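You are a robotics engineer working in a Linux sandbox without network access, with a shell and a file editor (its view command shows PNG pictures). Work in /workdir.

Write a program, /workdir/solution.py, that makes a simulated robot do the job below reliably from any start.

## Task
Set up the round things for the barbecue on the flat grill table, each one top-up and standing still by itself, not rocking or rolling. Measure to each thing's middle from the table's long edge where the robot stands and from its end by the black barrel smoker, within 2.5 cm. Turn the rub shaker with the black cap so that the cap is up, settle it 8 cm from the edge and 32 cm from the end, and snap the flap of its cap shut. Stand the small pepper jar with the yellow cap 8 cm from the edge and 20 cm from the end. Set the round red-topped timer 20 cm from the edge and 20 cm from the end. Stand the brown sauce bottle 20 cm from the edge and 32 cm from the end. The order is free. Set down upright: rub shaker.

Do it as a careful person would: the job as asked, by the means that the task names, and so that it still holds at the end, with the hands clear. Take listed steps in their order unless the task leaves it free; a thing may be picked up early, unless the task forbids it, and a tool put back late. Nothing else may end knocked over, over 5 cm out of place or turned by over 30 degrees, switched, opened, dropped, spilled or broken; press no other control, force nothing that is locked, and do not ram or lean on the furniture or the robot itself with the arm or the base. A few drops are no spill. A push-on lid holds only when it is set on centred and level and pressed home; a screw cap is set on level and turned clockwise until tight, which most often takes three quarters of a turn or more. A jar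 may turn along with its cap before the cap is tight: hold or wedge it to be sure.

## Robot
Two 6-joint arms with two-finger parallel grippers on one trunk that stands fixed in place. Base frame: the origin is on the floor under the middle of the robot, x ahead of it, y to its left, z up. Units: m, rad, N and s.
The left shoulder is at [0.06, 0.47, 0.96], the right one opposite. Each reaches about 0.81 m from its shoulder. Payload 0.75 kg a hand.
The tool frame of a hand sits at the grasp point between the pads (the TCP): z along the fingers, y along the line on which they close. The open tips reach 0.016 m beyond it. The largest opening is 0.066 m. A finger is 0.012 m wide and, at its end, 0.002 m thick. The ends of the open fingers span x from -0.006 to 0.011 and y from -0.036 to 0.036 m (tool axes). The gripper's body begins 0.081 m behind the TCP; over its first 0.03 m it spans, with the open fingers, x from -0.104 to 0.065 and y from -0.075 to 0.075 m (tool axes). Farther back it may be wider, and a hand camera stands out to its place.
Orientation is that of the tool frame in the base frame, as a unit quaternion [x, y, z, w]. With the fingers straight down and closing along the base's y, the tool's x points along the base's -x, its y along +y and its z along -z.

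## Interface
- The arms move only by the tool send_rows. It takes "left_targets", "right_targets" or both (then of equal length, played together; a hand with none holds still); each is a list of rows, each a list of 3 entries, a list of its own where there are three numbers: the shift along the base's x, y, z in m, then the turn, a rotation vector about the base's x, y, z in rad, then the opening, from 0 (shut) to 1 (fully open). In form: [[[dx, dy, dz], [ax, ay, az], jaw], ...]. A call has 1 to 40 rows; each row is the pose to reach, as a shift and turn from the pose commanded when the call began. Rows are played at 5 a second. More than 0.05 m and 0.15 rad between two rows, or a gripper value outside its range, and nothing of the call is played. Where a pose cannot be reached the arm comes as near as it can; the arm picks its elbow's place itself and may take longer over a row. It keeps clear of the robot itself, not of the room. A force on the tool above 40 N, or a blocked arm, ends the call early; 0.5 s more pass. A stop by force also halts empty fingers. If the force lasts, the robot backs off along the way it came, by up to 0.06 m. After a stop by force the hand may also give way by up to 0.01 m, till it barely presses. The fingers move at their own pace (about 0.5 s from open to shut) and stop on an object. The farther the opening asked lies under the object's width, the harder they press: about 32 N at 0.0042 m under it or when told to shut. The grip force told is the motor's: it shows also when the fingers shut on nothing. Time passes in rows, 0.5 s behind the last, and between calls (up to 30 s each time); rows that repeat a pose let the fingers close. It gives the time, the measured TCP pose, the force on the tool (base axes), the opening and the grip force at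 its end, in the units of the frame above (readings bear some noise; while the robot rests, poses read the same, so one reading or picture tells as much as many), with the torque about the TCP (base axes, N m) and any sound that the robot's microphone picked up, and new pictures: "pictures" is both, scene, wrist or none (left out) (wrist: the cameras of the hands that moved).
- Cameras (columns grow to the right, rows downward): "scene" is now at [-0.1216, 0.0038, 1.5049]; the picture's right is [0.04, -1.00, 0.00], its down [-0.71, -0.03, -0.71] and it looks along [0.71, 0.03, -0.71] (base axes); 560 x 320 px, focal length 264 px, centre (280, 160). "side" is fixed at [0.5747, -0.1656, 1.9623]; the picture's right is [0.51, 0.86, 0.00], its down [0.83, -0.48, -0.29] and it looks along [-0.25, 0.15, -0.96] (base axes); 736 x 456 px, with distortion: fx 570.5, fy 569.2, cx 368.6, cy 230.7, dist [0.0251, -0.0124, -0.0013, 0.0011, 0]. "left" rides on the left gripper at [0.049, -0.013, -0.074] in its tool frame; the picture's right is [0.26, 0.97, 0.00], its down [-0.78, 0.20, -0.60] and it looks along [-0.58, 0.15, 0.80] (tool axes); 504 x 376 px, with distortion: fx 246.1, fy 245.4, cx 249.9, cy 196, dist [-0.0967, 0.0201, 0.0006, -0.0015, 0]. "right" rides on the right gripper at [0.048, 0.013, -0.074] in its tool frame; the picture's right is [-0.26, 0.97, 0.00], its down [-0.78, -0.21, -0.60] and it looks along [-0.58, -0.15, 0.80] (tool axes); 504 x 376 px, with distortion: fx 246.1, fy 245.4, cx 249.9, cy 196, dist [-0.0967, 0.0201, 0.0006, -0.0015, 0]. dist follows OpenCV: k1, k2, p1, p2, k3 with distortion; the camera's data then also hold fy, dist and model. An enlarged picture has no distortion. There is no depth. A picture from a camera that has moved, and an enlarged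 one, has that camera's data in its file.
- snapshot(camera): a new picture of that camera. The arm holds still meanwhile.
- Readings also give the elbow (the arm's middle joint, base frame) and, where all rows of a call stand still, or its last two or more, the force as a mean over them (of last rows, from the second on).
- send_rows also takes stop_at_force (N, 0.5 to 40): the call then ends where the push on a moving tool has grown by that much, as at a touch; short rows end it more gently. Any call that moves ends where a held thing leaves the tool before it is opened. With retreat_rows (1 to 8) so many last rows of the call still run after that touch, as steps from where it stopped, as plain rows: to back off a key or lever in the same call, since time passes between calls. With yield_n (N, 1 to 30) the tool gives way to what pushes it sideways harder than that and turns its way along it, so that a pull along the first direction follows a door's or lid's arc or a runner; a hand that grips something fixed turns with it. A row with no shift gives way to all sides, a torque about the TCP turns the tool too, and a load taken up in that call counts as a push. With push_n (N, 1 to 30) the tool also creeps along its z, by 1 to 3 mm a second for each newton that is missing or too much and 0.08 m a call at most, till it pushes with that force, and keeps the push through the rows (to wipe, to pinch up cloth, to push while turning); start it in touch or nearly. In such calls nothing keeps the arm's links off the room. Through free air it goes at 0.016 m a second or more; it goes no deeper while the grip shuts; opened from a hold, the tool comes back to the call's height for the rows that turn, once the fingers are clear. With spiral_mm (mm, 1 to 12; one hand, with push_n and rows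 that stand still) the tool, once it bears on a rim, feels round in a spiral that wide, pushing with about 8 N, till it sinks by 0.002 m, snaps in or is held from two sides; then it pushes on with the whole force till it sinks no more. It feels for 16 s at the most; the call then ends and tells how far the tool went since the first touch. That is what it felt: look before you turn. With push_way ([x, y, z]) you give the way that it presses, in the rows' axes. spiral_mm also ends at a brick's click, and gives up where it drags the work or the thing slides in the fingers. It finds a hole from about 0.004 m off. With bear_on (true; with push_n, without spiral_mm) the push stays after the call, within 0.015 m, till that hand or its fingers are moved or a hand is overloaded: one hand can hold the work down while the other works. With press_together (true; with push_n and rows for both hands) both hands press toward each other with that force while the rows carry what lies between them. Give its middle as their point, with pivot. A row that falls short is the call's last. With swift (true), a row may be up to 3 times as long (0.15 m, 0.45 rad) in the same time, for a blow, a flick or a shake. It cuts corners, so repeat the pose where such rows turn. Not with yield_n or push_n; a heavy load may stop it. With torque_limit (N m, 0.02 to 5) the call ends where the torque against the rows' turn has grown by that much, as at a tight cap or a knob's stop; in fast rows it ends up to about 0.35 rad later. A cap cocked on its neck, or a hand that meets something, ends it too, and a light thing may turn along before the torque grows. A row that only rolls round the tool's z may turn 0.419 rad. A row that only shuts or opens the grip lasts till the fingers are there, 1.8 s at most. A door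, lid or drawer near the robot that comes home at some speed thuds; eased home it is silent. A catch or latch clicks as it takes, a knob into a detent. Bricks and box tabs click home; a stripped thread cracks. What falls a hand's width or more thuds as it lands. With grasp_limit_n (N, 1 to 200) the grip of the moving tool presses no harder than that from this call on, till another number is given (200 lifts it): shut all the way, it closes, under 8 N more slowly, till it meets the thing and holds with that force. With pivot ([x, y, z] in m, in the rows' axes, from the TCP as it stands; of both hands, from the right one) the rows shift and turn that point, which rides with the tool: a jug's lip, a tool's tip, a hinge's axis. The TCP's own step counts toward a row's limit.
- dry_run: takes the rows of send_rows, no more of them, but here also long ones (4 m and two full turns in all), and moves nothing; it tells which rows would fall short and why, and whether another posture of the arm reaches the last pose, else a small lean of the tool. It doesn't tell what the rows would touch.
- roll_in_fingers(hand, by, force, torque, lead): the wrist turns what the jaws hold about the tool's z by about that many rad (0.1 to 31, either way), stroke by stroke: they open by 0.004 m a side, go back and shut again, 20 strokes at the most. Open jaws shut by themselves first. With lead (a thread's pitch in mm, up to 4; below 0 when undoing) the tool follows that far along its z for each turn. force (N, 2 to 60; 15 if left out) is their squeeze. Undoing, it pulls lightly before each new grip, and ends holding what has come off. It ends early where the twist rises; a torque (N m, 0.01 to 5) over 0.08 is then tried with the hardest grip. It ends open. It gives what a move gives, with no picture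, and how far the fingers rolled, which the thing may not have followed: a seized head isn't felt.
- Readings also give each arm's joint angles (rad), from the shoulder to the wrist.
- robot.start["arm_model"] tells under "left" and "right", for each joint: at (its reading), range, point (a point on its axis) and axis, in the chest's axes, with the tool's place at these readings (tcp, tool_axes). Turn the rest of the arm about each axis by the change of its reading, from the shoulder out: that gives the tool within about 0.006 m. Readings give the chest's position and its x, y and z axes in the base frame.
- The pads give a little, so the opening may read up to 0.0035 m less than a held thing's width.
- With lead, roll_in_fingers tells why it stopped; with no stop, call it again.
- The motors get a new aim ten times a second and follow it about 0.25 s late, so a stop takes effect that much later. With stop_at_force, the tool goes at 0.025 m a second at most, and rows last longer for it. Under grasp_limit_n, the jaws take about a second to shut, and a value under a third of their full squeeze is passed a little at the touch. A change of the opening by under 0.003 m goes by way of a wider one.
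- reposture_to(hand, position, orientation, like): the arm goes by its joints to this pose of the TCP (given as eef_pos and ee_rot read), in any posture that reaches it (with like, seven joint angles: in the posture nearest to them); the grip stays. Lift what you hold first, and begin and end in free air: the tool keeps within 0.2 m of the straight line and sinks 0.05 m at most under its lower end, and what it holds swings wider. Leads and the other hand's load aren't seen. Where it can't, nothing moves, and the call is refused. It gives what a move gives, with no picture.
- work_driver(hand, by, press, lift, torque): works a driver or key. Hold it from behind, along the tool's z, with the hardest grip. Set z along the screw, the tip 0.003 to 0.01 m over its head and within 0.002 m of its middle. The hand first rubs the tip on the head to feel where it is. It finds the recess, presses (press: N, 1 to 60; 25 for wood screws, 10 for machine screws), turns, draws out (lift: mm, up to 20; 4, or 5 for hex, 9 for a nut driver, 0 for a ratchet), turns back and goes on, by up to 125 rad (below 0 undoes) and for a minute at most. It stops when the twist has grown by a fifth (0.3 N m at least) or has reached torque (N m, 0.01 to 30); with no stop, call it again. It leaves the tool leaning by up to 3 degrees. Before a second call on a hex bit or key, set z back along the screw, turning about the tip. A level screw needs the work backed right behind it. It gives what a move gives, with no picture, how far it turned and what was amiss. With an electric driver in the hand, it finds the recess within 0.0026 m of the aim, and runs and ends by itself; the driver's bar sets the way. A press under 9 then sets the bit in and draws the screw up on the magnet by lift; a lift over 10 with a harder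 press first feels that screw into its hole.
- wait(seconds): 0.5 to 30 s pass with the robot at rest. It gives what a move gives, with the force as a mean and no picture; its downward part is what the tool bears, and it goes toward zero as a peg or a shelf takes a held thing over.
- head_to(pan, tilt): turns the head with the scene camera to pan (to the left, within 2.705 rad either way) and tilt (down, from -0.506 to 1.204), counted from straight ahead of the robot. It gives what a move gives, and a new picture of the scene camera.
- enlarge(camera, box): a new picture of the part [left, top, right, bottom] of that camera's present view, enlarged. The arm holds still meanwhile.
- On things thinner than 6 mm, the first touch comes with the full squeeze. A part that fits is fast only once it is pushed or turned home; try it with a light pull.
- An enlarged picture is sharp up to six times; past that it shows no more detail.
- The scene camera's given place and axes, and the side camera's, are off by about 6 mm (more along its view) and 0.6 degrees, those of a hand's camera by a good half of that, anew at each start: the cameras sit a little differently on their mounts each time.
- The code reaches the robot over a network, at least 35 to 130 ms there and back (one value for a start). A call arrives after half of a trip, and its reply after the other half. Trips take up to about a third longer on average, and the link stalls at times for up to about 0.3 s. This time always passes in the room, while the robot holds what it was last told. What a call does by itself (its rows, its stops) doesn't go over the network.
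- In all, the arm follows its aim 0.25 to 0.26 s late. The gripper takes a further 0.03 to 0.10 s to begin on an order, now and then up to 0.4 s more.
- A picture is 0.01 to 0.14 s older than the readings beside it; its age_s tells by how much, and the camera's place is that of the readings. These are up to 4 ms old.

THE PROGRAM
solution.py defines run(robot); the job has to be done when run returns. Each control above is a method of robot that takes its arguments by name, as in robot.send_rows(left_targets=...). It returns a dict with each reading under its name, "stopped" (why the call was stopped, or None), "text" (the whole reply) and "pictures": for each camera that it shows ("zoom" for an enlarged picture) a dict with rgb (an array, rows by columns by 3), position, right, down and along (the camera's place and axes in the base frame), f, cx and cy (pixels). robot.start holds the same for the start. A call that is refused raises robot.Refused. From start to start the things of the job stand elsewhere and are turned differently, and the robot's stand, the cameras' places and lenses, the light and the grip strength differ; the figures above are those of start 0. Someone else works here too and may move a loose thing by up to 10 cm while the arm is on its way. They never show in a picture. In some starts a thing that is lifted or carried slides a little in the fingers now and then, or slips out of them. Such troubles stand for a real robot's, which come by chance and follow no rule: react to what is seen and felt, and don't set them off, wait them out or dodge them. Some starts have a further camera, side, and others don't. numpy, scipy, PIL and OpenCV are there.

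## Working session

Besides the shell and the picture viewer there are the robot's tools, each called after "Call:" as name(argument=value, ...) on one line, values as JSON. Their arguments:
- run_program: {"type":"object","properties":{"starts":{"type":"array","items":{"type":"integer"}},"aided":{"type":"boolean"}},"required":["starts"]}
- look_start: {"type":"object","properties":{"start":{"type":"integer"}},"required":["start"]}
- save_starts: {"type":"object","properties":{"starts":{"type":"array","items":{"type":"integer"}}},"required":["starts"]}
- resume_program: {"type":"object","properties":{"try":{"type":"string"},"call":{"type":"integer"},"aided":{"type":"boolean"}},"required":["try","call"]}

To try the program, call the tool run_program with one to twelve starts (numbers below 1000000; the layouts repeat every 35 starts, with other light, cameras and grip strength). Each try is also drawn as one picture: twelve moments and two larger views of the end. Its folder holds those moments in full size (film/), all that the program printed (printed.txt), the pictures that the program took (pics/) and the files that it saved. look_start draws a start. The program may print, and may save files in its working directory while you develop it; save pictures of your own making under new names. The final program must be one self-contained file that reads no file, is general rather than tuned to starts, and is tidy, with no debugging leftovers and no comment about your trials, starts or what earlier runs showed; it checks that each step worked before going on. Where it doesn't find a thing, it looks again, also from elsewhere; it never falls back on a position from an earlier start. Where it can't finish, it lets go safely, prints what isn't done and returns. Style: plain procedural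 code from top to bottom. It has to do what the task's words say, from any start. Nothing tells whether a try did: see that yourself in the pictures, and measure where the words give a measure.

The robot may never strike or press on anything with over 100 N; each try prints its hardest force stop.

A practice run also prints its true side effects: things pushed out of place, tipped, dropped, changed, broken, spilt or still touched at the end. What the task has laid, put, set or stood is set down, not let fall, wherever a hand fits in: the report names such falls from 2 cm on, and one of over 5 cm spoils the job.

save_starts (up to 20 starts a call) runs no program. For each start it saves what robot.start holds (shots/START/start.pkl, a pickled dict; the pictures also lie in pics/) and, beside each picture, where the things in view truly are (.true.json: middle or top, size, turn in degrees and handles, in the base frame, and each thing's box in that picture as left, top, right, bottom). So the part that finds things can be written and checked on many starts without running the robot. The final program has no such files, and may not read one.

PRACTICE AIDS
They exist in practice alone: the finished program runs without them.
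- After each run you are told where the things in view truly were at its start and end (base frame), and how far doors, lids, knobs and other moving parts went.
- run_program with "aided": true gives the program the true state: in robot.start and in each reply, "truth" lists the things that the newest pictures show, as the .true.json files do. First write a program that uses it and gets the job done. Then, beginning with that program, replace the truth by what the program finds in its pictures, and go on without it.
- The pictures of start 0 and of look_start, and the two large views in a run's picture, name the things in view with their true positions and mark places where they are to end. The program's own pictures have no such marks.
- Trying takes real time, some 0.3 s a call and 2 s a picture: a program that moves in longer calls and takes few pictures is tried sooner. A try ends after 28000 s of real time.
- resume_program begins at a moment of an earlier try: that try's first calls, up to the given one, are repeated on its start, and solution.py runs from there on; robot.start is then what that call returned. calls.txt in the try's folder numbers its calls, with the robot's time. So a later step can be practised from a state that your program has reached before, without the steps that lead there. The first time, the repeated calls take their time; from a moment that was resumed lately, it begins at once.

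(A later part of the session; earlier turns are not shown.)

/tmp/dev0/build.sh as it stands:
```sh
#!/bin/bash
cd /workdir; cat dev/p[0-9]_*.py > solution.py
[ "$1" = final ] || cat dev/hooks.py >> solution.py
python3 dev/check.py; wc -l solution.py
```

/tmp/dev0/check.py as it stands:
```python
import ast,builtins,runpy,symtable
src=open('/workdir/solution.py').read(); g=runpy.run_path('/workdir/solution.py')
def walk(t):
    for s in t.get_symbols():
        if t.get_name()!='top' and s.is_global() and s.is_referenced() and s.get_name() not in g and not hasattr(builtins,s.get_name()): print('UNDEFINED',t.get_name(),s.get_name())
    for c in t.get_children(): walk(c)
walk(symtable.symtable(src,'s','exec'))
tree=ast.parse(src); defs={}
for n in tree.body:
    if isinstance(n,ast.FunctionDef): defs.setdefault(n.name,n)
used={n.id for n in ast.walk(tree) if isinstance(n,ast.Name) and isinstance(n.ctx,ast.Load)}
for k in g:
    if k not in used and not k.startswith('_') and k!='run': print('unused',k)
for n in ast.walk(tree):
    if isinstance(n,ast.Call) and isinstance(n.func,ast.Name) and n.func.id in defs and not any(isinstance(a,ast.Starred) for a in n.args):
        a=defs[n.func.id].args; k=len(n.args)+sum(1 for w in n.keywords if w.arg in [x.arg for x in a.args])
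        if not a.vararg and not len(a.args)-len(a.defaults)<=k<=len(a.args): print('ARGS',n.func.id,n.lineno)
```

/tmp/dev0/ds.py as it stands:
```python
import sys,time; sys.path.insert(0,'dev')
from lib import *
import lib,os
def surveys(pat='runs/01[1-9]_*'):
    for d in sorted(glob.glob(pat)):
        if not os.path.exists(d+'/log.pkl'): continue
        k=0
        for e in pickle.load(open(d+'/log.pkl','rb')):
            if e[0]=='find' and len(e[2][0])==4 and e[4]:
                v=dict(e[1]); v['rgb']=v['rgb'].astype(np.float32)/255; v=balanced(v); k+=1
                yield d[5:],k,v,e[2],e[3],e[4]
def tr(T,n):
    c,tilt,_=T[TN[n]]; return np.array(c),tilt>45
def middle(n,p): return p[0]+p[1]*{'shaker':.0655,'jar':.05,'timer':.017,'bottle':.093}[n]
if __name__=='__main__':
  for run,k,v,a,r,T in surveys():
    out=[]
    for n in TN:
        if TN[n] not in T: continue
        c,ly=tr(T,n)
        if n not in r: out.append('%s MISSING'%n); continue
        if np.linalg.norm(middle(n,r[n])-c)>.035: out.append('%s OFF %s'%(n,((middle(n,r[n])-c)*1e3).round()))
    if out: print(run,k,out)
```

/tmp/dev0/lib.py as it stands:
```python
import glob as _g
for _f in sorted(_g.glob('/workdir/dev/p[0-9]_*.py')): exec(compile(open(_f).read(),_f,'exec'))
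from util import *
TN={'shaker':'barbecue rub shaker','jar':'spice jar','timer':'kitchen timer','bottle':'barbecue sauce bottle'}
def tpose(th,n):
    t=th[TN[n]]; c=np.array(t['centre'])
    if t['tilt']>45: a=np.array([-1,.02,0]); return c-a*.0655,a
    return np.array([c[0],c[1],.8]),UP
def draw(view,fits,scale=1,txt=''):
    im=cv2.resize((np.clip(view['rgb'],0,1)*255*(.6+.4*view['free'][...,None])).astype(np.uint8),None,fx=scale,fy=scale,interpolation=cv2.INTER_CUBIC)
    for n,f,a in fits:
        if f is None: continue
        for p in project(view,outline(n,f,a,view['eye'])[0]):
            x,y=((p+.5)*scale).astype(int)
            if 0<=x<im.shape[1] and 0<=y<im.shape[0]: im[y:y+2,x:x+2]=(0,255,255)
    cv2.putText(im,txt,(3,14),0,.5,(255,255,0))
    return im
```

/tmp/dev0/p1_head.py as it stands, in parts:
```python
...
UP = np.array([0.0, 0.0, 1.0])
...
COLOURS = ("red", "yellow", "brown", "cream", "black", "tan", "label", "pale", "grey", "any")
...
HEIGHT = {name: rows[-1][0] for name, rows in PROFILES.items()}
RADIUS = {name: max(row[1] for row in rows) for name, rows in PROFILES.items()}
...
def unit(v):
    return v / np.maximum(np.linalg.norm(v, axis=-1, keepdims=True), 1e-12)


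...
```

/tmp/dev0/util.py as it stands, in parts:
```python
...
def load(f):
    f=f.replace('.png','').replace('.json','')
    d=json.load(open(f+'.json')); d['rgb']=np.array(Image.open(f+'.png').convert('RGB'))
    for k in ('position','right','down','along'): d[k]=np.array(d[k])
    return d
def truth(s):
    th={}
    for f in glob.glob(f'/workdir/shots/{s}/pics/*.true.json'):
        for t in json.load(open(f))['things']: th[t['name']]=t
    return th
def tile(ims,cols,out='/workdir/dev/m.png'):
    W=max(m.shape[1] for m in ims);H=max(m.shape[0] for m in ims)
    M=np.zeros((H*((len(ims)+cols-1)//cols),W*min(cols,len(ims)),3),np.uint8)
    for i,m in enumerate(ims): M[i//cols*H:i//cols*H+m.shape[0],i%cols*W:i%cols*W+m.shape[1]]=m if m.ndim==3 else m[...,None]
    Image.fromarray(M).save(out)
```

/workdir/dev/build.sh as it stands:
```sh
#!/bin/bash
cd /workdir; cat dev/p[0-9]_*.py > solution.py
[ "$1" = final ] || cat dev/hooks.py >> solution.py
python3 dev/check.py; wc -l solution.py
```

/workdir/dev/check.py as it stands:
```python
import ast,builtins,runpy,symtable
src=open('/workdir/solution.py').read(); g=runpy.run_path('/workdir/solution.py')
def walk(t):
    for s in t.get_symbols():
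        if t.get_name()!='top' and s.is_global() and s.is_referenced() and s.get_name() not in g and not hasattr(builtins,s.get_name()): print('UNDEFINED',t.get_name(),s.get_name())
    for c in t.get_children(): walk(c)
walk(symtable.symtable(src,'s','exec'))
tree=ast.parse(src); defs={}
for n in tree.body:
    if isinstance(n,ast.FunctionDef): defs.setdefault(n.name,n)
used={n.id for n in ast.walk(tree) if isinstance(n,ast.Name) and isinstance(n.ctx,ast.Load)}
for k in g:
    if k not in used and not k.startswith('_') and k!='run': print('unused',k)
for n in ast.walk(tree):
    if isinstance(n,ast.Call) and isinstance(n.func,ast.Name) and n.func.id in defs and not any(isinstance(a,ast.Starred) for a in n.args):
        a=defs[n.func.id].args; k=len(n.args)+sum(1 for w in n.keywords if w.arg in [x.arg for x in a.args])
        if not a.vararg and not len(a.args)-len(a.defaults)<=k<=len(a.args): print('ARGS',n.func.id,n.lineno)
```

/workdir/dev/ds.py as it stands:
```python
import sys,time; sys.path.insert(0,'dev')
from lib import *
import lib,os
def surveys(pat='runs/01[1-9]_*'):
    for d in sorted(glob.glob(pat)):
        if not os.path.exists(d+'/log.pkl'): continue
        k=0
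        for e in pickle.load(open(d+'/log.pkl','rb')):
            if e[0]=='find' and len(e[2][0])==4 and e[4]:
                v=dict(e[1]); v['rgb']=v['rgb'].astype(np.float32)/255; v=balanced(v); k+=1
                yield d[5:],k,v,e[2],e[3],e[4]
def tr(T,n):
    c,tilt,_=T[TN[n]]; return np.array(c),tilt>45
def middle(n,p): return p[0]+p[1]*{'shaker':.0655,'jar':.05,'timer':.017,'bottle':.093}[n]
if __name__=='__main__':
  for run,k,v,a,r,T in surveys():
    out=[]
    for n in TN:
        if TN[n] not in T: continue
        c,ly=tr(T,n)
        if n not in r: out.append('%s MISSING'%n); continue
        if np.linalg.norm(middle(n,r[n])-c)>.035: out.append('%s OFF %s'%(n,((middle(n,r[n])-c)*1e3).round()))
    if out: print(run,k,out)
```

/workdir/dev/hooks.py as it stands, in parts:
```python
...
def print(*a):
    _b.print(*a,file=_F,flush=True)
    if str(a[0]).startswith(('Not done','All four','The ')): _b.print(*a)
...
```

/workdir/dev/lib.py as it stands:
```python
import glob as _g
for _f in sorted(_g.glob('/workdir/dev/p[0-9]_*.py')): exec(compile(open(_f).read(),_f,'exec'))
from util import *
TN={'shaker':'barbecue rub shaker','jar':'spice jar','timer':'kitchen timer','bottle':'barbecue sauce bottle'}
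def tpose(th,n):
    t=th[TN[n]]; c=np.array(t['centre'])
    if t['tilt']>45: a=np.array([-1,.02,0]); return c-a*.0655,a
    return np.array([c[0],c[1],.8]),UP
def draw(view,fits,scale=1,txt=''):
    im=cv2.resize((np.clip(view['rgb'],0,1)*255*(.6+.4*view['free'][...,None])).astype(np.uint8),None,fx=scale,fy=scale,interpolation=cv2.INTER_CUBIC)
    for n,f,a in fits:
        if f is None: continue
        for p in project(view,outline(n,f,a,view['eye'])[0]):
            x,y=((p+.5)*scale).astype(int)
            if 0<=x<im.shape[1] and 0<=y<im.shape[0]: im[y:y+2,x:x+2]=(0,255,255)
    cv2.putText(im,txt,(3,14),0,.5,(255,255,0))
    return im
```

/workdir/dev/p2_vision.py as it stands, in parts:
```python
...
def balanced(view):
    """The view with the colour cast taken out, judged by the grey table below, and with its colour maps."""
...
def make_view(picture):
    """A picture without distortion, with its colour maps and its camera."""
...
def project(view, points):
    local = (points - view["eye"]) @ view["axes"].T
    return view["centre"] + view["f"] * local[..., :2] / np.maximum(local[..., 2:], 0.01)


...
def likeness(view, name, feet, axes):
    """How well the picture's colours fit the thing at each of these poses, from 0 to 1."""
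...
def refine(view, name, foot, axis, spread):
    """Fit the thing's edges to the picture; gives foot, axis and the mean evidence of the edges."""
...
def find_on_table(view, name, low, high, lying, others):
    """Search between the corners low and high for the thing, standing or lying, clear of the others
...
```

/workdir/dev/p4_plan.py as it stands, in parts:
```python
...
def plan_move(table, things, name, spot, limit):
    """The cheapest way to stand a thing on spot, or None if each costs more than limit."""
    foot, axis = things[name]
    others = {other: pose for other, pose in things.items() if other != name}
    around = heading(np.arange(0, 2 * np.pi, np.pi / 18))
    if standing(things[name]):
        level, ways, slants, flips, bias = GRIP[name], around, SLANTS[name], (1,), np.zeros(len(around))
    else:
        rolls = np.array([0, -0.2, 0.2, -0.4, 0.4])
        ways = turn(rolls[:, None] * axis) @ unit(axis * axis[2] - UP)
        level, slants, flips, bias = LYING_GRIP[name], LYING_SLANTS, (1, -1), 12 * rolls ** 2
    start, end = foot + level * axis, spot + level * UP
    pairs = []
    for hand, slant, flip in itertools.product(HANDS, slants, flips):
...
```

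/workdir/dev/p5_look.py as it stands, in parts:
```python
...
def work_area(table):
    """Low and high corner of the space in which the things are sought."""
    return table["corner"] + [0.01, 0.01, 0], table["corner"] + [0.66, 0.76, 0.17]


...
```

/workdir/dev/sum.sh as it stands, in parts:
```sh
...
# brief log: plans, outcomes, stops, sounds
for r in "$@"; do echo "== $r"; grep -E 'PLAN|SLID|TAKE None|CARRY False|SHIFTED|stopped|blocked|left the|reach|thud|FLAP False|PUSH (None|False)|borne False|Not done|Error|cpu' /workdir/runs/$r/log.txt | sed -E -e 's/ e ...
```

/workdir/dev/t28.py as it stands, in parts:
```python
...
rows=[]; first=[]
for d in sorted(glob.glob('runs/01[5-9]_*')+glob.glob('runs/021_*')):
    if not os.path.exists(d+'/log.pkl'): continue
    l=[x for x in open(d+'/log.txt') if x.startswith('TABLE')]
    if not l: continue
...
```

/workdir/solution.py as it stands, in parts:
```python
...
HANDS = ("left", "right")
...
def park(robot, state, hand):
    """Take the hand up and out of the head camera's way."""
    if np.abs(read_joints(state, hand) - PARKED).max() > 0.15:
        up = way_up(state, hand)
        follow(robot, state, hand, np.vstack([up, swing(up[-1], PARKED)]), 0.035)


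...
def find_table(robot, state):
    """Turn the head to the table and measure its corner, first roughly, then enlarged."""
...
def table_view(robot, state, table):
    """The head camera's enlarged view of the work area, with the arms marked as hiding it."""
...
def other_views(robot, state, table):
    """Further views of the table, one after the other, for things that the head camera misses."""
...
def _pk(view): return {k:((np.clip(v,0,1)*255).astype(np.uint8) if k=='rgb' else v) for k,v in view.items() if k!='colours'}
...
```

```bash
cd /workdir; cat > dev/t30.py <<'E'
from ds import *
for run,k,v,a,r,T in surveys('runs/022_start54'):
    if k>1: break
    hsv=cv2.cvtColor(v['rgb'],cv2.COLOR_RGB2HSV); print('median val',np.median(hsv[...,2]))
    ims=[]
    for n in ('jar','bottle','timer'):
        c,_=tr(T,n); s,f,ax=find_on_table(v,n,c-.04,c+.04,False,{})
        f2,a2,sup=refine(v,n,f,ax,[.02,.02,1e-4,.003,.003,.003]); print(n,'%.2f like %.2f sup %.2f'%(s,likeness(v,n,f[None],ax[None])[0],sup),(f-c)[:2])
        for p in (f+HEIGHT[n]*UP, f+(HEIGHT[n]-.008)*UP+RADIUS[n]*.7*unit((v['eye']-f)*[1,1,0]), f+(HEIGHT[n]*.75)*UP+RADIUS[n]*unit((v['eye']-f)*[1,1,0])):
            u,w=project(v,p).round().astype(int); print('   ',v['rgb'][w,u].round(2),hsv[w,u].round(2))
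    f,ax=r['jar']; print('lying like',likeness(v,'jar',f[None],ax[None]),refine(v,'jar',f,ax,[0.02, 0.02, 0.002, 0.02, 0.02, 0.2])[2])
    u,w=project(v,tr(T,'timer')[0]).astype(int); S=np.s_[w-110:w+70,u-100:u+70]
    tile([cv2.resize((np.clip(x[S],0,1)*255).astype(np.uint8),None,fx=2,fy=2) for x in [v['rgb']]+[v['colours'][...,COLOURS.index(c)] for c in ('yellow','cream','brown')]],4)
E
timeout 300 python3 dev/t30.py
```

```text
median val 0.5254902
jar 0.50 like 0.77 sup 0.32 [-0.029   0.0047]
    [0.99 0.98 0.54] [57.91  0.45  0.99]
    [0.68 0.53 0.13] [44.26  0.82  0.68]
    [0.29 0.26 0.23] [30.    0.19  0.29]Traceback (most recent call last):
  File "/workdir/dev/t30.py", line 8, in <module>
    f2,a2,sup=refine(v,n,f,ax,[.02,.02,1e-4,.003,.003,.003]); print(n,'%.2f like %.2f sup %.2f'%(s,likeness(v,n,f[None],ax[None])[0],sup),(f-c)[:2])
              ~~~~~~^^^^^^^^^^^^^^^^^^^^^^^^^^^^^^^^^^^^^^^^
  File "/workdir/dev/p2_vision.py", line 193, in refine
    pixel = np.linalg.norm(foot + arm * axis - view["eye"]) / view["f"]
                                  ~~~~^~~~~~
TypeError: unsupported operand type(s) for *: 'float' and 'NoneType'
```

View /workdir/dev/m.png

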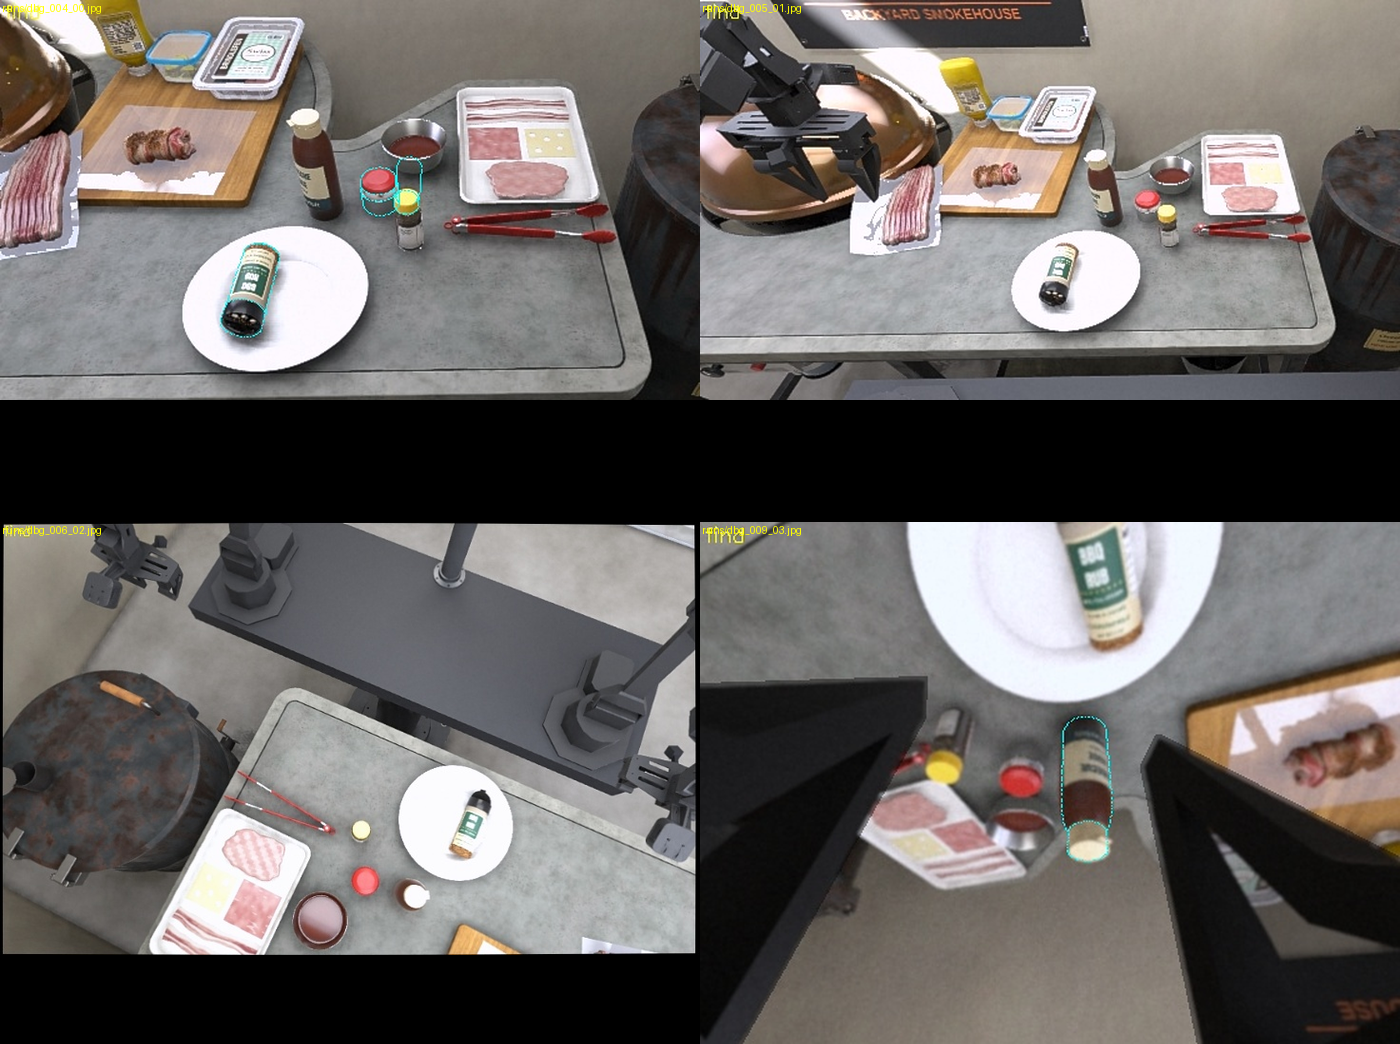

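```bash
cd /workdir; cat > dev/t31.py <<'E'
from ds import *
rows=[]
for s in sorted(map(int,os.listdir('shots'))):
    T=truth(s); v=make_view(load('shots/%d/pics/000_scene'%s))
    c=np.array(T[TN['timer']]['centre']); u,w=project(v,c).astype(int)
    hsv=cv2.cvtColor(v['rgb'],cv2.COLOR_RGB2HSV)
    crop=cv2.copyMakeBorder(v['rgb'],60,60,60,60,0)[w+60-36:w+60+26,u+60-48:u+60+30]
    raw=load('shots/%d/pics/000_scene'%s)['rgb']/255
    pts=project(v,np.array([[.33,c[1]+d,.8] for d in np.linspace(-.15,0,10)])).astype(int)
    tab=np.median(raw[pts[:,1],pts[:,0]],axis=0)
    rows.append((tab.mean(),s,tab,crop))
rows.sort(key=lambda r:r[0])
print([(s,round(m,2)) for m,s,_,_ in rows])
ims=[]
for m,s,tab,crop in rows:
    im=cv2.resize((np.clip(crop,0,1)*255).astype(np.uint8),None,fx=1.6,fy=1.6,interpolation=cv2.INTER_CUBIC); cv2.putText(im,str(s),(2,12),0,.45,(0,255,255)); ims.append(im)
tile(ims,11)
E
timeout 300 python3 dev/t31.py | sed 's/np.float64//g' | tr -d '()'
```

```text
[106, 0.42, 121, 0.43, 119, 0.43, 85, 0.44, 89, 0.46, 86, 0.48, 82, 0.48, 46, 0.48, 117, 0.48, 41, 0.49, 92, 0.49, 84, 0.49, 19, 0.5, 91, 0.5, 111, 0.5, 118, 0.5, 112, 0.5, 22, 0.51, 43, 0.51, 18, 0.51, 115, 0.51, 3, 0.52, 57, 0.52, 88, 0.52, 1, 0.52, 12, 0.52, 113, 0.53, 39, 0.53, 79, 0.53, 124, 0.53, 110, 0.53, 42, 0.54, 80, 0.54, 114, 0.54, 48, 0.54, 71, 0.54, 56, 0.54, 109, 0.54, 8, 0.54, 24, 0.55, 5, 0.55, 81, 0.55, 2, 0.55, 17, 0.55, 74, 0.55, 123, 0.55, 16, 0.55, 116, 0.56, 6, 0.56, 10, 0.56, 75, 0.57, 93, 0.57, 14, 0.57, 72, 0.57, 107, 0.58, 58, 0.58, 23, 0.58, 55, 0.58, 13, 0.58, 87, 0.58, 108, 0.58, 4, 0.59, 105, 0.59, 78, 0.59, 76, 0.59, 59, 0.6, 11, 0.6, 15, 0.6, 9, 0.61, 73, 0.61, 38, 0.61, 21, 0.61, 90, 0.62, 50, 0.62, 120, 0.62, 0, 0.63, 70, 0.63, 77, 0.63, 49, 0.64, 122, 0.64, 40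, 0.65, 83, 0.65, 7, 0.65, 20, 0.66, 54, 0.73]
```

View /workdir/dev/m.png

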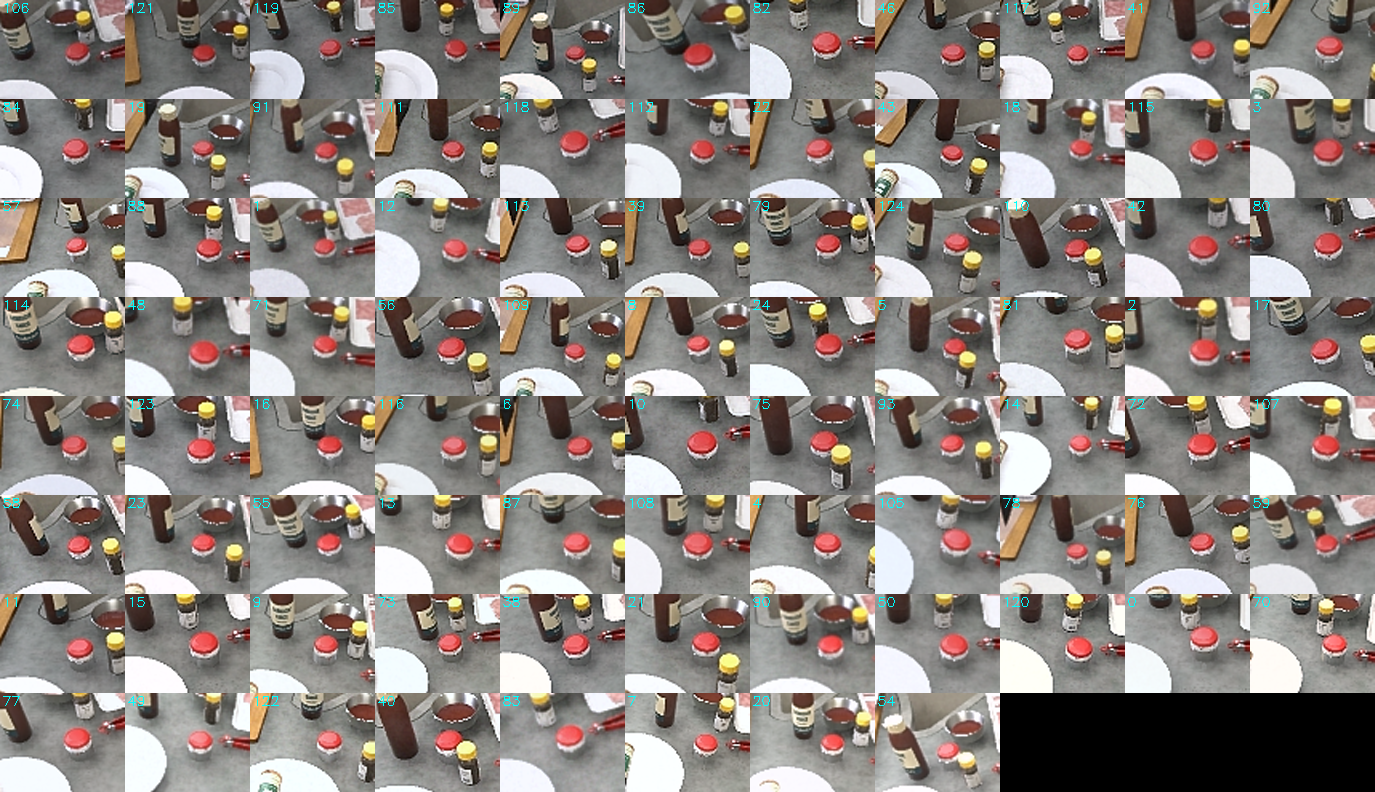

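```bash
cd /workdir; cat > dev/survey_hook.py <<'E'

def set_up(robot,state,undone):
    for hand in HANDS: park(robot,state,hand)
    table=find_table(robot,state)
    views=[table_view(robot,state,table)]; views+=list(other_views(robot,state,table))
    _pickle.dump((table,[_pk(v) for v in views],dict(_T['truth'])),open('views.pkl','wb'))
    undone[:]=['survey only']
E
dev/build.sh; cat dev/survey_hook.py >> solution.py
```

```text
1490 solution.py
```

Call:
run_program(starts=[54,83,40,122,49,106,121,119,86,90,59,75], aided=true)

```text
start 54: the program ran to its end; ended at 20 s after 12 calls; force stops 0; side effects: none; picture: runs/026_start54/film.png
truly, at the start (base frame, m): barbecue rub shaker middle [0.416, 0.294, 0.834], turned -89.0 degrees; grill table front top [0.38, 0.585, 0.8], turned -90.0 degrees; shaker flap middle [0.334, 0.293, 0.84], turned to 62.0 degrees (shut 0.0, open 130.0); spice jar middle [0.528, 0.067, 0.85], turned -3.0 degrees; kitchen timer middle [0.623, 0.121, 0.817], turned -21.0 degrees; barbecue sauce bottle middle [0.608, 0.216, 0.893], turned -148.0 degrees; sauce flip lid middle [0.608, 0.216, 0.991], turned to -0.0 degrees (shut 0.0, open 150.0); black sifter cap middle [0.357, 0.296, 0.834], turned -89.0 degrees; lid middle [0.528, 0.067, 0.894], turned -3.0 degrees; dinner plate middle [0.41, 0.26, 0.812], turned -90.0 degrees
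truly, at the end (base frame, m): barbecue rub shaker middle [0.416, 0.294, 0.834], turned -89.0 degrees; grill table front top [0.38, 0.585, 0.8], turned -90.0 degrees; shaker flap middle [0.334, 0.293, 0.84], turned to 62.0 degrees (shut 0.0, open 130.0); spice jar middle [0.528, 0.067, 0.85], turned -3.0 degrees; kitchen timer middle [0.623, 0.121, 0.817], turned -21.0 degrees; barbecue sauce bottle middle [0.608, 0.216, 0.893], turned -148.0 degrees; black sifter cap middle [0.357, 0.296, 0.834], turned -89.0 degrees; dinner plate middle [0.41, 0.26, 0.812], turned -90.0 degrees; sauce flip lid middle [0.608, 0.216, 0.991], turned to -0.0 degrees (shut 0.0, open 150.0)
truly, parts that move: shaker flap turns from 0 (shut) to 130 (open) degrees: 62 at the start, 62 to 62 on the way, 62 at the end; sauce flip lid turns from 0 (shut) to 150 (open) degrees: -0 at the start, -0 to -0 on the way, -0 at the end; dial turns from 0 (shut) to 355 (open) degrees: 0 at the start, 0 to 0 on the way, 0 at the end
Not done: survey only.

start 83: the program ran to its end; ended at 16 s after 11 calls; force stops 0; side effects: none; picture: runs/026_start83/film.png
truly, at the start (base frame, m): barbecue rub shaker middle [0.366, 0.144, 0.834], turned -89.0 degrees; grill table front top [0.33, 0.435, 0.8], turned -90.0 degrees; shaker flap middle [0.284, 0.143, 0.84], turned to 62.0 degrees (shut 0.0, open 130.0); spice jar middle [0.586, -0.054, 0.85], turned -139.0 degrees; kitchen timer middle [0.472, -0.091, 0.817], turned 78.0 degrees; barbecue sauce bottle middle [0.654, 0.08, 0.893], turned -138.0 degrees
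truly, at the end (base frame, m): barbecue rub shaker middle [0.366, 0.144, 0.834], turned -89.0 degrees; grill table front top [0.33, 0.435, 0.8], turned -90.0 degrees; shaker flap middle [0.284, 0.143, 0.84], turned to 62.0 degrees (shut 0.0, open 130.0); spice jar middle [0.586, -0.054, 0.85], turned -139.0 degrees; kitchen timer middle [0.472, -0.091, 0.817], turned 78.0 degrees; barbecue sauce bottle middle [0.654, 0.08, 0.893], turned -138.0 degrees
truly, parts that move: shaker flap turns from 0 (shut) to 130 (open) degrees: 62 at the start, 62 to 62 on the way, 62 at the end; sauce flip lid turns from 0 (shut) to 150 (open) degrees: -0 at the start, -0 to -0 on the way, -0 at the end; dial turns from 0 (shut) to 355 (open) degrees: 0 at the start, 0 to 0 on the way, 0 at the end
Not done: survey only.

start 40: the program ran to its end; ended at 16 s after 11 calls; force stops 0; side effects: none; picture: runs/026_start40/film.png
truly, at the start (base frame, m): barbecue rub shaker middle [0.366, 0.144, 0.834], turned -89.0 degrees; grill table front top [0.33, 0.435, 0.8], turned -90.0 degrees; shaker flap middle [0.284, 0.143, 0.84], turned to 62.0 degrees (shut 0.0, open 130.0); spice jar middle [0.483, -0.078, 0.85], turned 139.0 degrees; kitchen timer middle [0.57, -0.049, 0.817], turned -13.0 degrees; barbecue sauce bottle middle [0.618, 0.054, 0.893], turned 103.0 degrees
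truly, at the end (base frame, m): barbecue rub shaker middle [0.366, 0.144, 0.834], turned -89.0 degrees; grill table front top [0.33, 0.435, 0.8], turned -90.0 degrees; shaker flap middle [0.284, 0.143, 0.84], turned to 62.0 degrees (shut 0.0, open 130.0); spice jar middle [0.483, -0.078, 0.85], turned 139.0 degrees; kitchen timer middle [0.57, -0.049, 0.817], turned -13.0 degrees; barbecue sauce bottle middle [0.618, 0.054, 0.893], turned 103.0 degrees
truly, parts that move: shaker flap turns from 0 (shut) to 130 (open) degrees: 62 at the start, 62 to 62 on the way, 62 at the end; sauce flip lid turns from 0 (shut) to 150 (open) degrees: -0 at the start, -0 to -0 on the way, -0 at the end; dial turns from 0 (shut) to 355 (open) degrees: 0 at the start, 0 to 0 on the way, 0 at the end
Not done: survey only.

start 122: the program ran to its end; ended at 24 s after 13 calls; force stops 0; side effects: none; picture: runs/026_start122/film.png
truly, at the start (base frame, m): barbecue rub shaker middle [0.366, 0.144, 0.834], turned -89.0 degrees; grill table front top [0.33, 0.435, 0.8], turned -90.0 degrees; shaker flap middle [0.284, 0.143, 0.84], turned to 62.0 degrees (shut 0.0, open 130.0); spice jar middle [0.477, -0.086, 0.85], turned 122.0 degrees; kitchen timer middle [0.546, 0.012, 0.817], turned -163.0 degrees; barbecue sauce bottle middle [0.707, 0.07, 0.893], turned -88.0 degrees; lid middle [0.477, -0.086, 0.894], turned 122.0 degrees
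truly, at the end (base frame, m): barbecue rub shaker middle [0.366, 0.144, 0.834], turned -89.0 degrees; grill table front top [0.33, 0.435, 0.8], turned -90.0 degrees; shaker flap middle [0.284, 0.143, 0.84], turned to 62.0 degrees (shut 0.0, open 130.0); spice jar middle [0.477, -0.086, 0.85], turned 122.0 degrees; kitchen timer middle [0.546, 0.012, 0.817], turned -163.0 degrees; barbecue sauce bottle middle [0.707, 0.07, 0.893], turned -88.0 degrees
truly, parts that move: shaker flap turns from 0 (shut) to 130 (open) degrees: 62 at the start, 62 to 62 on the way, 62 at the end; dial turns from 0 (shut) to 355 (open) degrees: 0 at the start, 0 to 0 on the way, 0 at the end; sauce flip lid turns from 0 (shut) to 150 (open) degrees: -0 at the start, -0 to -0 on the way, -0 at the end
Not done: survey only.

start 49: the program ran to its end; ended at 19 s after 12 calls; force stops 0; side effects: none; picture: runs/026_start49/film.png
truly, at the start (base frame, m): barbecue rub shaker middle [0.416, 0.344, 0.834], turned -89.0 degrees; grill table front top [0.38, 0.635, 0.8], turned -90.0 degrees; shaker flap middle [0.334, 0.343, 0.84], turned to 62.0 degrees (shut 0.0, open 130.0); spice jar middle [0.64, 0.093, 0.85], turned 76.0 degrees; kitchen timer middle [0.507, 0.104, 0.817], turned -172.0 degrees; barbecue sauce bottle middle [0.634, 0.279, 0.893], turned -150.0 degrees; black sifter cap middle [0.357, 0.346, 0.834], turned -89.0 degrees; sauce flip lid middle [0.634, 0.279, 0.991], turned to -0.0 degrees (shut 0.0, open 150.0); dinner plate middle [0.41, 0.31, 0.812], turned -90.0 degrees
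truly, at the end (base frame, m): barbecue rub shaker middle [0.416, 0.344, 0.834], turned -89.0 degrees; grill table front top [0.38, 0.635, 0.8], turned -90.0 degrees; shaker flap middle [0.334, 0.343, 0.84], turned to 62.0 degrees (shut 0.0, open 130.0); spice jar middle [0.64, 0.093, 0.85], turned 76.0 degrees; kitchen timer middle [0.507, 0.104, 0.817], turned -172.0 degrees; barbecue sauce bottle middle [0.634, 0.279, 0.893], turned -150.0 degrees; black sifter cap middle [0.357, 0.346, 0.834], turned -89.0 degrees; dinner plate middle [0.41, 0.31, 0.812], turned -90.0 degrees; sauce flip lid middle [0.634, 0.279, 0.991], turned to -0.0 degrees (shut 0.0, open 150.0)
truly, parts that move: shaker flap turns from 0 (shut) to 130 (open) degrees: 62 at the start, 62 to 62 on the way, 62 at the end; sauce flip lid turns from 0 (shut) to 150 (open) degrees: -0 at the start, -0 to -0 on the way, -0 at the end; dial turns from 0 (shut) to 355 (open) degrees: 0 at the start, 0 to 0 on the way, 0 at the end
Not done: survey only.

start 106: the program ran to its end; ended at 21 s after 12 calls; force stops 0; side effects: none; picture: runs/026_start106/film.png
truly, at the start (base frame, m): barbecue rub shaker middle [0.416, 0.194, 0.834], turned -89.0 degrees; grill table front top [0.38, 0.485, 0.8], turned -90.0 degrees; shaker flap middle [0.334, 0.193, 0.84], turned to 62.0 degrees (shut 0.0, open 130.0); spice jar middle [0.64, -0.08, 0.85], turned -90.0 degrees; kitchen timer middle [0.559, -0.043, 0.817], turned -37.0 degrees; barbecue sauce bottle middle [0.655, 0.099, 0.893], turned -120.0 degrees; black sifter cap middle [0.357, 0.196, 0.834], turned -89.0 degrees; dinner plate middle [0.41, 0.16, 0.812], turned -90.0 degrees
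truly, at the end (base frame, m): barbecue rub shaker middle [0.416, 0.194, 0.834], turned -89.0 degrees; grill table front top [0.38, 0.485, 0.8], turned -90.0 degrees; shaker flap middle [0.334, 0.193, 0.84], turned to 62.0 degrees (shut 0.0, open 130.0); spice jar middle [0.64, -0.08, 0.85], turned -90.0 degrees; kitchen timer middle [0.559, -0.043, 0.817], turned -37.0 degrees; barbecue sauce bottle middle [0.655, 0.099, 0.893], turned -120.0 degrees; black sifter cap middle [0.357, 0.196, 0.834], turned -89.0 degrees
truly, parts that move: shaker flap turns from 0 (shut) to 130 (open) degrees: 62 at the start, 62 to 62 on the way, 62 at the end; sauce flip lid turns from 0 (shut) to 150 (open) degrees: -0 at the start, -0 to -0 on the way, -0 at the end; dial turns from 0 (shut) to 355 (open) degrees: 0 at the start, 0 to 0 on the way, 0 at the end
Not done: survey only.

start 121: the program ran to its end; ended at 19 s after 13 calls; force stops 0; side effects: none; picture: runs/026_start121/film.png
truly, at the start (base frame, m): barbecue rub shaker middle [0.366, -0.056, 0.834], turned -89.0 degrees; grill table front top [0.33, 0.235, 0.8], turned -90.0 degrees; shaker flap middle [0.284, -0.057, 0.84], turned to 62.0 degrees (shut 0.0, open 130.0); spice jar middle [0.587, -0.284, 0.85], turned -119.0 degrees; kitchen timer middle [0.577, -0.175, 0.817], turned -73.0 degrees; barbecue sauce bottle middle [0.69, -0.16, 0.893], turned -122.0 degrees; lid middle [0.587, -0.284, 0.894], turned -119.0 degrees; black sifter cap middle [0.307, -0.055, 0.834], turned -89.0 degrees; dinner plate middle [0.36, -0.09, 0.812], turned -90.0 degrees
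truly, at the end (base frame, m): barbecue rub shaker middle [0.366, -0.056, 0.834], turned -89.0 degrees; grill table front top [0.33, 0.235, 0.8], turned -90.0 degrees; shaker flap middle [0.284, -0.057, 0.84], turned to 62.0 degrees (shut 0.0, open 130.0); spice jar middle [0.587, -0.284, 0.85], turned -119.0 degrees; kitchen timer middle [0.577, -0.175, 0.817], turned -73.0 degrees; barbecue sauce bottle middle [0.69, -0.16, 0.893], turned -122.0 degrees; tongs middle [0.518, -0.486, 0.815], turned -90.0 degrees; lid middle [0.587, -0.284, 0.894], turned -119.0 degrees
truly, parts that move: shaker flap turns from 0 (shut) to 130 (open) degrees: 62 at the start, 62 to 62 on the way, 62 at the end; dial turns from 0 (shut) to 355 (open) degrees: 0 at the start, 0 to 0 on the way, 0 at the end; sauce flip lid turns from 0 (shut) to 150 (open) degrees: -0 at the start, -0 to -0 on the way, -0 at the end
Not done: survey only.

start 119: the program ran to its end; ended at 17 s after 12 calls; force stops 0; side effects: none; picture: runs/026_start119/film.png
truly, at the start (base frame, m): barbecue rub shaker middle [0.416, 0.344, 0.834], turned -89.0 degrees; grill table front top [0.38, 0.635, 0.8], turned -90.0 degrees; shaker flap middle [0.334, 0.343, 0.84], turned to 62.0 degrees (shut 0.0, open 130.0); spice jar middle [0.64, 0.093, 0.85], turned 76.0 degrees; kitchen timer middle [0.507, 0.104, 0.817], turned -172.0 degrees; barbecue sauce bottle middle [0.634, 0.279, 0.893], turned -150.0 degrees; black sifter cap middle [0.357, 0.346, 0.834], turned -89.0 degrees; dinner plate middle [0.41, 0.31, 0.812], turned -90.0 degrees; sauce flip lid middle [0.634, 0.279, 0.991], turned to -0.0 degrees (shut 0.0, open 150.0)
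truly, at the end (base frame, m): barbecue rub shaker middle [0.416, 0.344, 0.834], turned -89.0 degrees; grill table front top [0.38, 0.635, 0.8], turned -90.0 degrees; shaker flap middle [0.334, 0.343, 0.84], turned to 62.0 degrees (shut 0.0, open 130.0); spice jar middle [0.64, 0.093, 0.85], turned 76.0 degrees; kitchen timer middle [0.507, 0.104, 0.817], turned -172.0 degrees; barbecue sauce bottle middle [0.634, 0.279, 0.893], turned -150.0 degrees; black sifter cap middle [0.357, 0.346, 0.834], turned -89.0 degrees; dinner plate middle [0.41, 0.31, 0.812], turned -90.0 degrees; sauce flip lid middle [0.634, 0.279, 0.991], turned to -0.0 degrees (shut 0.0, open 150.0)
truly, parts that move: shaker flap turns from 0 (shut) to 130 (open) degrees: 62 at the start, 62 to 62 on the way, 62 at the end; sauce flip lid turns from 0 (shut) to 150 (open) degrees: -0 at the start, -0 to -0 on the way, -0 at the end; dial turns from 0 (shut) to 355 (open) degrees: 0 at the start, 0 to 0 on the way, 0 at the end
Not done: survey only.

start 86: the program ran to its end; ended at 21 s after 13 calls; force stops 0; side effects: none; picture: runs/026_start86/film.png
truly, at the start (base frame, m): barbecue rub shaker middle [0.366, -0.056, 0.834], turned -89.0 degrees; grill table front top [0.33, 0.235, 0.8], turned -90.0 degrees; shaker flap middle [0.284, -0.057, 0.84], turned to 62.0 degrees (shut 0.0, open 130.0); spice jar middle [0.587, -0.284, 0.85], turned -119.0 degrees; kitchen timer middle [0.577, -0.175, 0.817], turned -73.0 degrees; barbecue sauce bottle middle [0.69, -0.16, 0.893], turned -122.0 degrees; lid middle [0.587, -0.284, 0.894], turned -119.0 degrees; black sifter cap middle [0.307, -0.055, 0.834], turned -89.0 degrees
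truly, at the end (base frame, m): barbecue rub shaker middle [0.366, -0.056, 0.834], turned -89.0 degrees; grill table front top [0.33, 0.235, 0.8], turned -90.0 degrees; shaker flap middle [0.284, -0.057, 0.84], turned to 62.0 degrees (shut 0.0, open 130.0); spice jar middle [0.587, -0.284, 0.85], turned -119.0 degrees; kitchen timer middle [0.577, -0.175, 0.817], turned -73.0 degrees; barbecue sauce bottle middle [0.69, -0.16, 0.893], turned -122.0 degrees; tongs middle [0.518, -0.486, 0.815], turned -90.0 degrees; lid middle [0.587, -0.284, 0.894], turned -119.0 degrees
truly, parts that move: shaker flap turns from 0 (shut) to 130 (open) degrees: 62 at the start, 62 to 62 on the way, 62 at the end; dial turns from 0 (shut) to 355 (open) degrees: 0 at the start, 0 to 0 on the way, 0 at the end; sauce flip lid turns from 0 (shut) to 150 (open) degrees: -0 at the start, -0 to -0 on the way, -0 at the end
Not done: survey only.

start 90: the program ran to its end; ended at 21 s after 13 calls; force stops 0; side effects: none; picture: runs/026_start90/film.png
truly, at the start (base frame, m): barbecue rub shaker middle [0.366, 0.044, 0.834], turned -89.0 degrees; grill table front top [0.33, 0.335, 0.8], turned -90.0 degrees; shaker flap middle [0.284, 0.043, 0.84], turned to 62.0 degrees (shut 0.0, open 130.0); spice jar middle [0.59, -0.23, 0.85], turned -90.0 degrees; kitchen timer middle [0.548, -0.138, 0.817], turned -70.0 degrees; barbecue sauce bottle middle [0.65, -0.066, 0.893], turned -102.0 degrees; lid middle [0.59, -0.23, 0.894], turned -90.0 degrees
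truly, at the end (base frame, m): barbecue rub shaker middle [0.366, 0.044, 0.834], turned -89.0 degrees; grill table front top [0.33, 0.335, 0.8], turned -90.0 degrees; shaker flap middle [0.284, 0.043, 0.84], turned to 62.0 degrees (shut 0.0, open 130.0); spice jar middle [0.59, -0.23, 0.85], turned -90.0 degrees; kitchen timer middle [0.548, -0.138, 0.817], turned -70.0 degrees; barbecue sauce bottle middle [0.65, -0.066, 0.893], turned -102.0 degrees; tongs middle [0.518, -0.386, 0.815], turned -90.0 degrees; bacon wrapper middle [0.596, 0.498, 0.818], its own corners [[0.437, 0.54, 0.823], [0.479, 0.368, 0.8], [0.775, 0.465, 0.822], [0.632, 0.596, 0.87]], 99% lying open; slab of sliced bacon middle [0.604, 0.474, 0.826]
truly, parts that move: shaker flap turns from 0 (shut) to 130 (open) degrees: 62 at the start, 62 to 62 on the way, 62 at the end; dial turns from 0 (shut) to 355 (open) degrees: 0 at the start, 0 to 0 on the way, 0 at the end; sauce flip lid turns from 0 (shut) to 150 (open) degrees: -0 at the start, -0 to -0 on the way, -0 at the end
Not done: survey only.

start 59: the program ran to its end; ended at 23 s after 13 calls; force stops 0; side effects: none; picture: runs/026_start59/film.png
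truly, at the start (base frame, m): barbecue rub shaker middle [0.366, 0.144, 0.834], turned -89.0 degrees; grill table front top [0.33, 0.435, 0.8], turned -90.0 degrees; shaker flap middle [0.284, 0.143, 0.84], turned to 62.0 degrees (shut 0.0, open 130.0); spice jar middle [0.546, -0.085, 0.85], turned 88.0 degrees; kitchen timer middle [0.477, -0.091, 0.817], turned 179.0 degrees; barbecue sauce bottle middle [0.573, 0.008, 0.893], turned -133.0 degrees; sauce flip lid middle [0.573, 0.008, 0.991], turned to -0.0 degrees (shut 0.0, open 150.0); dial middle [0.477, -0.091, 0.848], turned to 0.0 degrees (shut 0.0, open 355.0); lid middle [0.546, -0.085, 0.894], turned 88.0 degrees
truly, at the end (base frame, m): barbecue rub shaker middle [0.366, 0.144, 0.834], turned -89.0 degrees; grill table front top [0.33, 0.435, 0.8], turned -90.0 degrees; shaker flap middle [0.284, 0.143, 0.84], turned to 62.0 degrees (shut 0.0, open 130.0); spice jar middle [0.546, -0.085, 0.85], turned 88.0 degrees; kitchen timer middle [0.477, -0.091, 0.817], turned 179.0 degrees; barbecue sauce bottle middle [0.573, 0.008, 0.893], turned -133.0 degrees
truly, parts that move: shaker flap turns from 0 (shut) to 130 (open) degrees: 62 at the start, 62 to 62 on the way, 62 at the end; sauce flip lid turns from 0 (shut) to 150 (open) degrees: -0 at the start, -0 to -0 on the way, -0 at the end; dial turns from 0 (shut) to 355 (open) degrees: 0 at the start, 0 to 0 on the way, 0 at the end
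Not done: survey only.

start 75: the program ran to its end; ended at 16 s after 11 calls; force stops 0; side effects: none; picture: runs/026_start75/film.png
truly, at the start (base frame, m): barbecue rub shaker middle [0.366, 0.144, 0.834], turned -89.0 degrees; grill table front top [0.33, 0.435, 0.8], turned -90.0 degrees; shaker flap middle [0.284, 0.143, 0.84], turned to 62.0 degrees (shut 0.0, open 130.0); spice jar middle [0.483, -0.078, 0.85], turned 139.0 degrees; kitchen timer middle [0.57, -0.049, 0.817], turned -13.0 degrees; barbecue sauce bottle middle [0.618, 0.054, 0.893], turned 103.0 degrees
truly, at the end (base frame, m): barbecue rub shaker middle [0.366, 0.144, 0.834], turned -89.0 degrees; grill table front top [0.33, 0.435, 0.8], turned -90.0 degrees; shaker flap middle [0.284, 0.143, 0.84], turned to 62.0 degrees (shut 0.0, open 130.0); spice jar middle [0.483, -0.078, 0.85], turned 139.0 degrees; kitchen timer middle [0.57, -0.049, 0.817], turned -13.0 degrees; barbecue sauce bottle middle [0.618, 0.054, 0.893], turned 103.0 degrees; tongs middle [0.518, -0.286, 0.815], turned -90.0 degrees
truly, parts that move: shaker flap turns from 0 (shut) to 130 (open) degrees: 62 at the start, 62 to 62 on the way, 62 at the end; sauce flip lid turns from 0 (shut) to 150 (open) degrees: -0 at the start, -0 to -0 on the way, -0 at the end; dial turns from 0 (shut) to 355 (open) degrees: 0 at the start, 0 to 0 on the way, 0 at the end
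Not done: survey only.
```

```bash
cd /workdir; dev/build.sh; cat > dev/t32.py <<'E'
# true-posture and wrong-posture scores in the head view, over a set of scenes
from ds import *
from multiprocessing import Pool
def unp(v): v=dict(v); v['rgb']=v['rgb'].astype(np.float32)/255; return balanced(v)
def make():
    S=[]
    for d in sorted(glob.glob('runs/026_*')):
        table,V,T=pickle.load(open(d+'/views.pkl','rb')); S.append((d[9:]+'a',table,V[0],T))
    for d in sorted(glob.glob('runs/019_*')+glob.glob('runs/021_*')+glob.glob('runs/022_*')):
        table=eval([x for x in open(d+'/log.txt') if x.startswith('TABLE')][0][6:].replace('array','np.array'))
        E=[e for e in pickle.load(open(d+'/log.pkl','rb')) if e[0]=='find' and len(e[2][0])==4 and e[4]]
        for tag,e in (('a',E[0]),('z',E[-1]))+((('m',E[4]),) if '54' in d else ()): S.append((d[9:]+tag,table,e[1],e[4]))
    pickle.dump(S,open('/tmp/heads.pkl','wb'))
def one(s):
    tag,table,v,T=s; v=unp(v); low,high=work_area(table); out={}; known={}
    for n in ('bottle','jar','timer','shaker'):
        c,ly=tr(T,n); r=[find_on_table(v,n,low,high,l,known) for l in (ly,not ly)]
        ok=r[0][0]>0 and np.linalg.norm((middle(n,r[0][1:])-c)[:2])<.042
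        if ok: known[n]=r[0][1:]
        out[n]=(ly,ok,r[0][0],r[1][0])
    return tag[5:],out
if __name__=='__main__':
    if not os.path.exists('/tmp/heads.pkl'): make()
    S=pickle.load(open('/tmp/heads.pkl','rb'))
    with Pool(2) as p: R=p.map(one,S,1)
    for n in TN:
        for ly in (False,True):
            A=[(t,*o[n][1:]) for t,o in R if o[n][0]==ly]
            if not A: continue
            a=np.array([x[2]*x[1] for x in A]); m=np.array([x[2]*x[1]-x[3] for x in A])
            print(n,'lying' if ly else 'standing',len(A),'score',np.percentile(a,[0,10,50]).round(2),'margin',np.percentile(m,[0,10,50]).round(2),
              '| low',['%s %.2f'%(A[i][0],a[i]) for i in np.argsort(a)[:4]],'| close',['%s %.2f'%(A[i][0],m[i]) for i in np.argsort(m)[:4]])
E
export OMP_NUM_THREADS=1 OPENBLAS_NUM_THREADS=1; time timeout 560 python3 dev/t32.py
```

```text
1490 solution.py
shaker standing 25 score [0.42 0.49 0.54] margin [0.03 0.12 0.16] | low ['14z 0.42', '47z 0.47', '22z 0.48', '35z 0.50'] | close ['14z 0.03', '22z 0.10', '35z 0.11', '8z 0.12']
shaker lying 38 score [0.   0.54 0.62] margin [-0.33  0.25  0.36] | low ['86a 0.00', '90a 0.00', '21a 0.00', '20a 0.50'] | close ['21a -0.33', '86a -0.28', '90a -0.23', '23a 0.24']
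jar standing 61 score [0.5  0.56 0.6 ] margin [-0.09 -0.02  0.05] | low ['54a 0.50', '47a 0.52', '54a 0.53', '59a 0.55'] | close ['54a -0.09', '54a -0.09', '24a -0.03', '59a -0.03']
jar lying 2 score [0.58 0.58 0.59] margin [0.16 0.16 0.17] | low ['54z 0.58', '54m 0.60'] | close ['54z 0.16', '54m 0.18']
timer standing 63 score [0.59 0.64 0.66] margin [0.08 0.1  0.17] | low ['75a 0.59', '40a 0.61', '51z 0.62', '1a 0.63'] | close ['75a 0.08', '18a 0.09', '40a 0.09', '54a 0.09']
bottle standing 62 score [0.   0.49 0.56] margin [-0.39  0.12  0.2 ] | low ['54a 0.00', '37a 0.00', '54a 0.00', '23z 0.47'] | close ['37a -0.39', '54a -0.37', '54a -0.36', '54z 0.09']
bottle lying 1 score [0.59 0.59 0.59] margin [0.32 0.32 0.32] | low ['54m 0.59'] | close ['54m 0.32']
real	2m7.843s
user	3m48.274s
sys	0m1.788s
```

```bash
cd /workdir; cat > dev/t33.py <<'E'
from t32 import *
S={s[0][5:]:s for s in pickle.load(open('/tmp/heads.pkl','rb'))}
ims=[]
for item in sys.argv[1].split():
    tag,n,*cols=item.split(':'); _,table,v,T=S[tag]; v=unp(v); c,ly=tr(T,n); u,w=project(v,c).astype(int); r=int(v['f']*(.085 if n!='bottle' else .125)/np.linalg.norm(c-v['eye']))
    crop=lambda x:cv2.resize((np.clip(cv2.copyMakeBorder(x,200,200,200,200,0)[w+200-r:w+200+r,u+200-r:u+200+r],0,1)*255).astype(np.uint8),(190,190),interpolation=cv2.INTER_CUBIC)
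    im=crop(v['rgb']*(.6+.4*v['free'][...,None])); cv2.putText(im,tag,(2,12),0,.45,(0,255,255)); ims.append(im)
    for col in cols: ims.append(crop(v['colours'][...,COLOURS.index(col)]))
tile(ims,int(sys.argv[2]))
E
python3 dev/t33.py "86a:shaker:black:label 90a:shaker:black:label 21a:shaker:black:label 37a:bottle:brown:cream 54a:bottle:brown:cream 14z:shaker:black:label 54a:jar:yellow 47a:jar:yellow 24a:jar 59a:jar 54z:jar 10a:jar 106a:jar 83a:jar 121a:jar 90a:jar" 6
```

```text
(no output)
```

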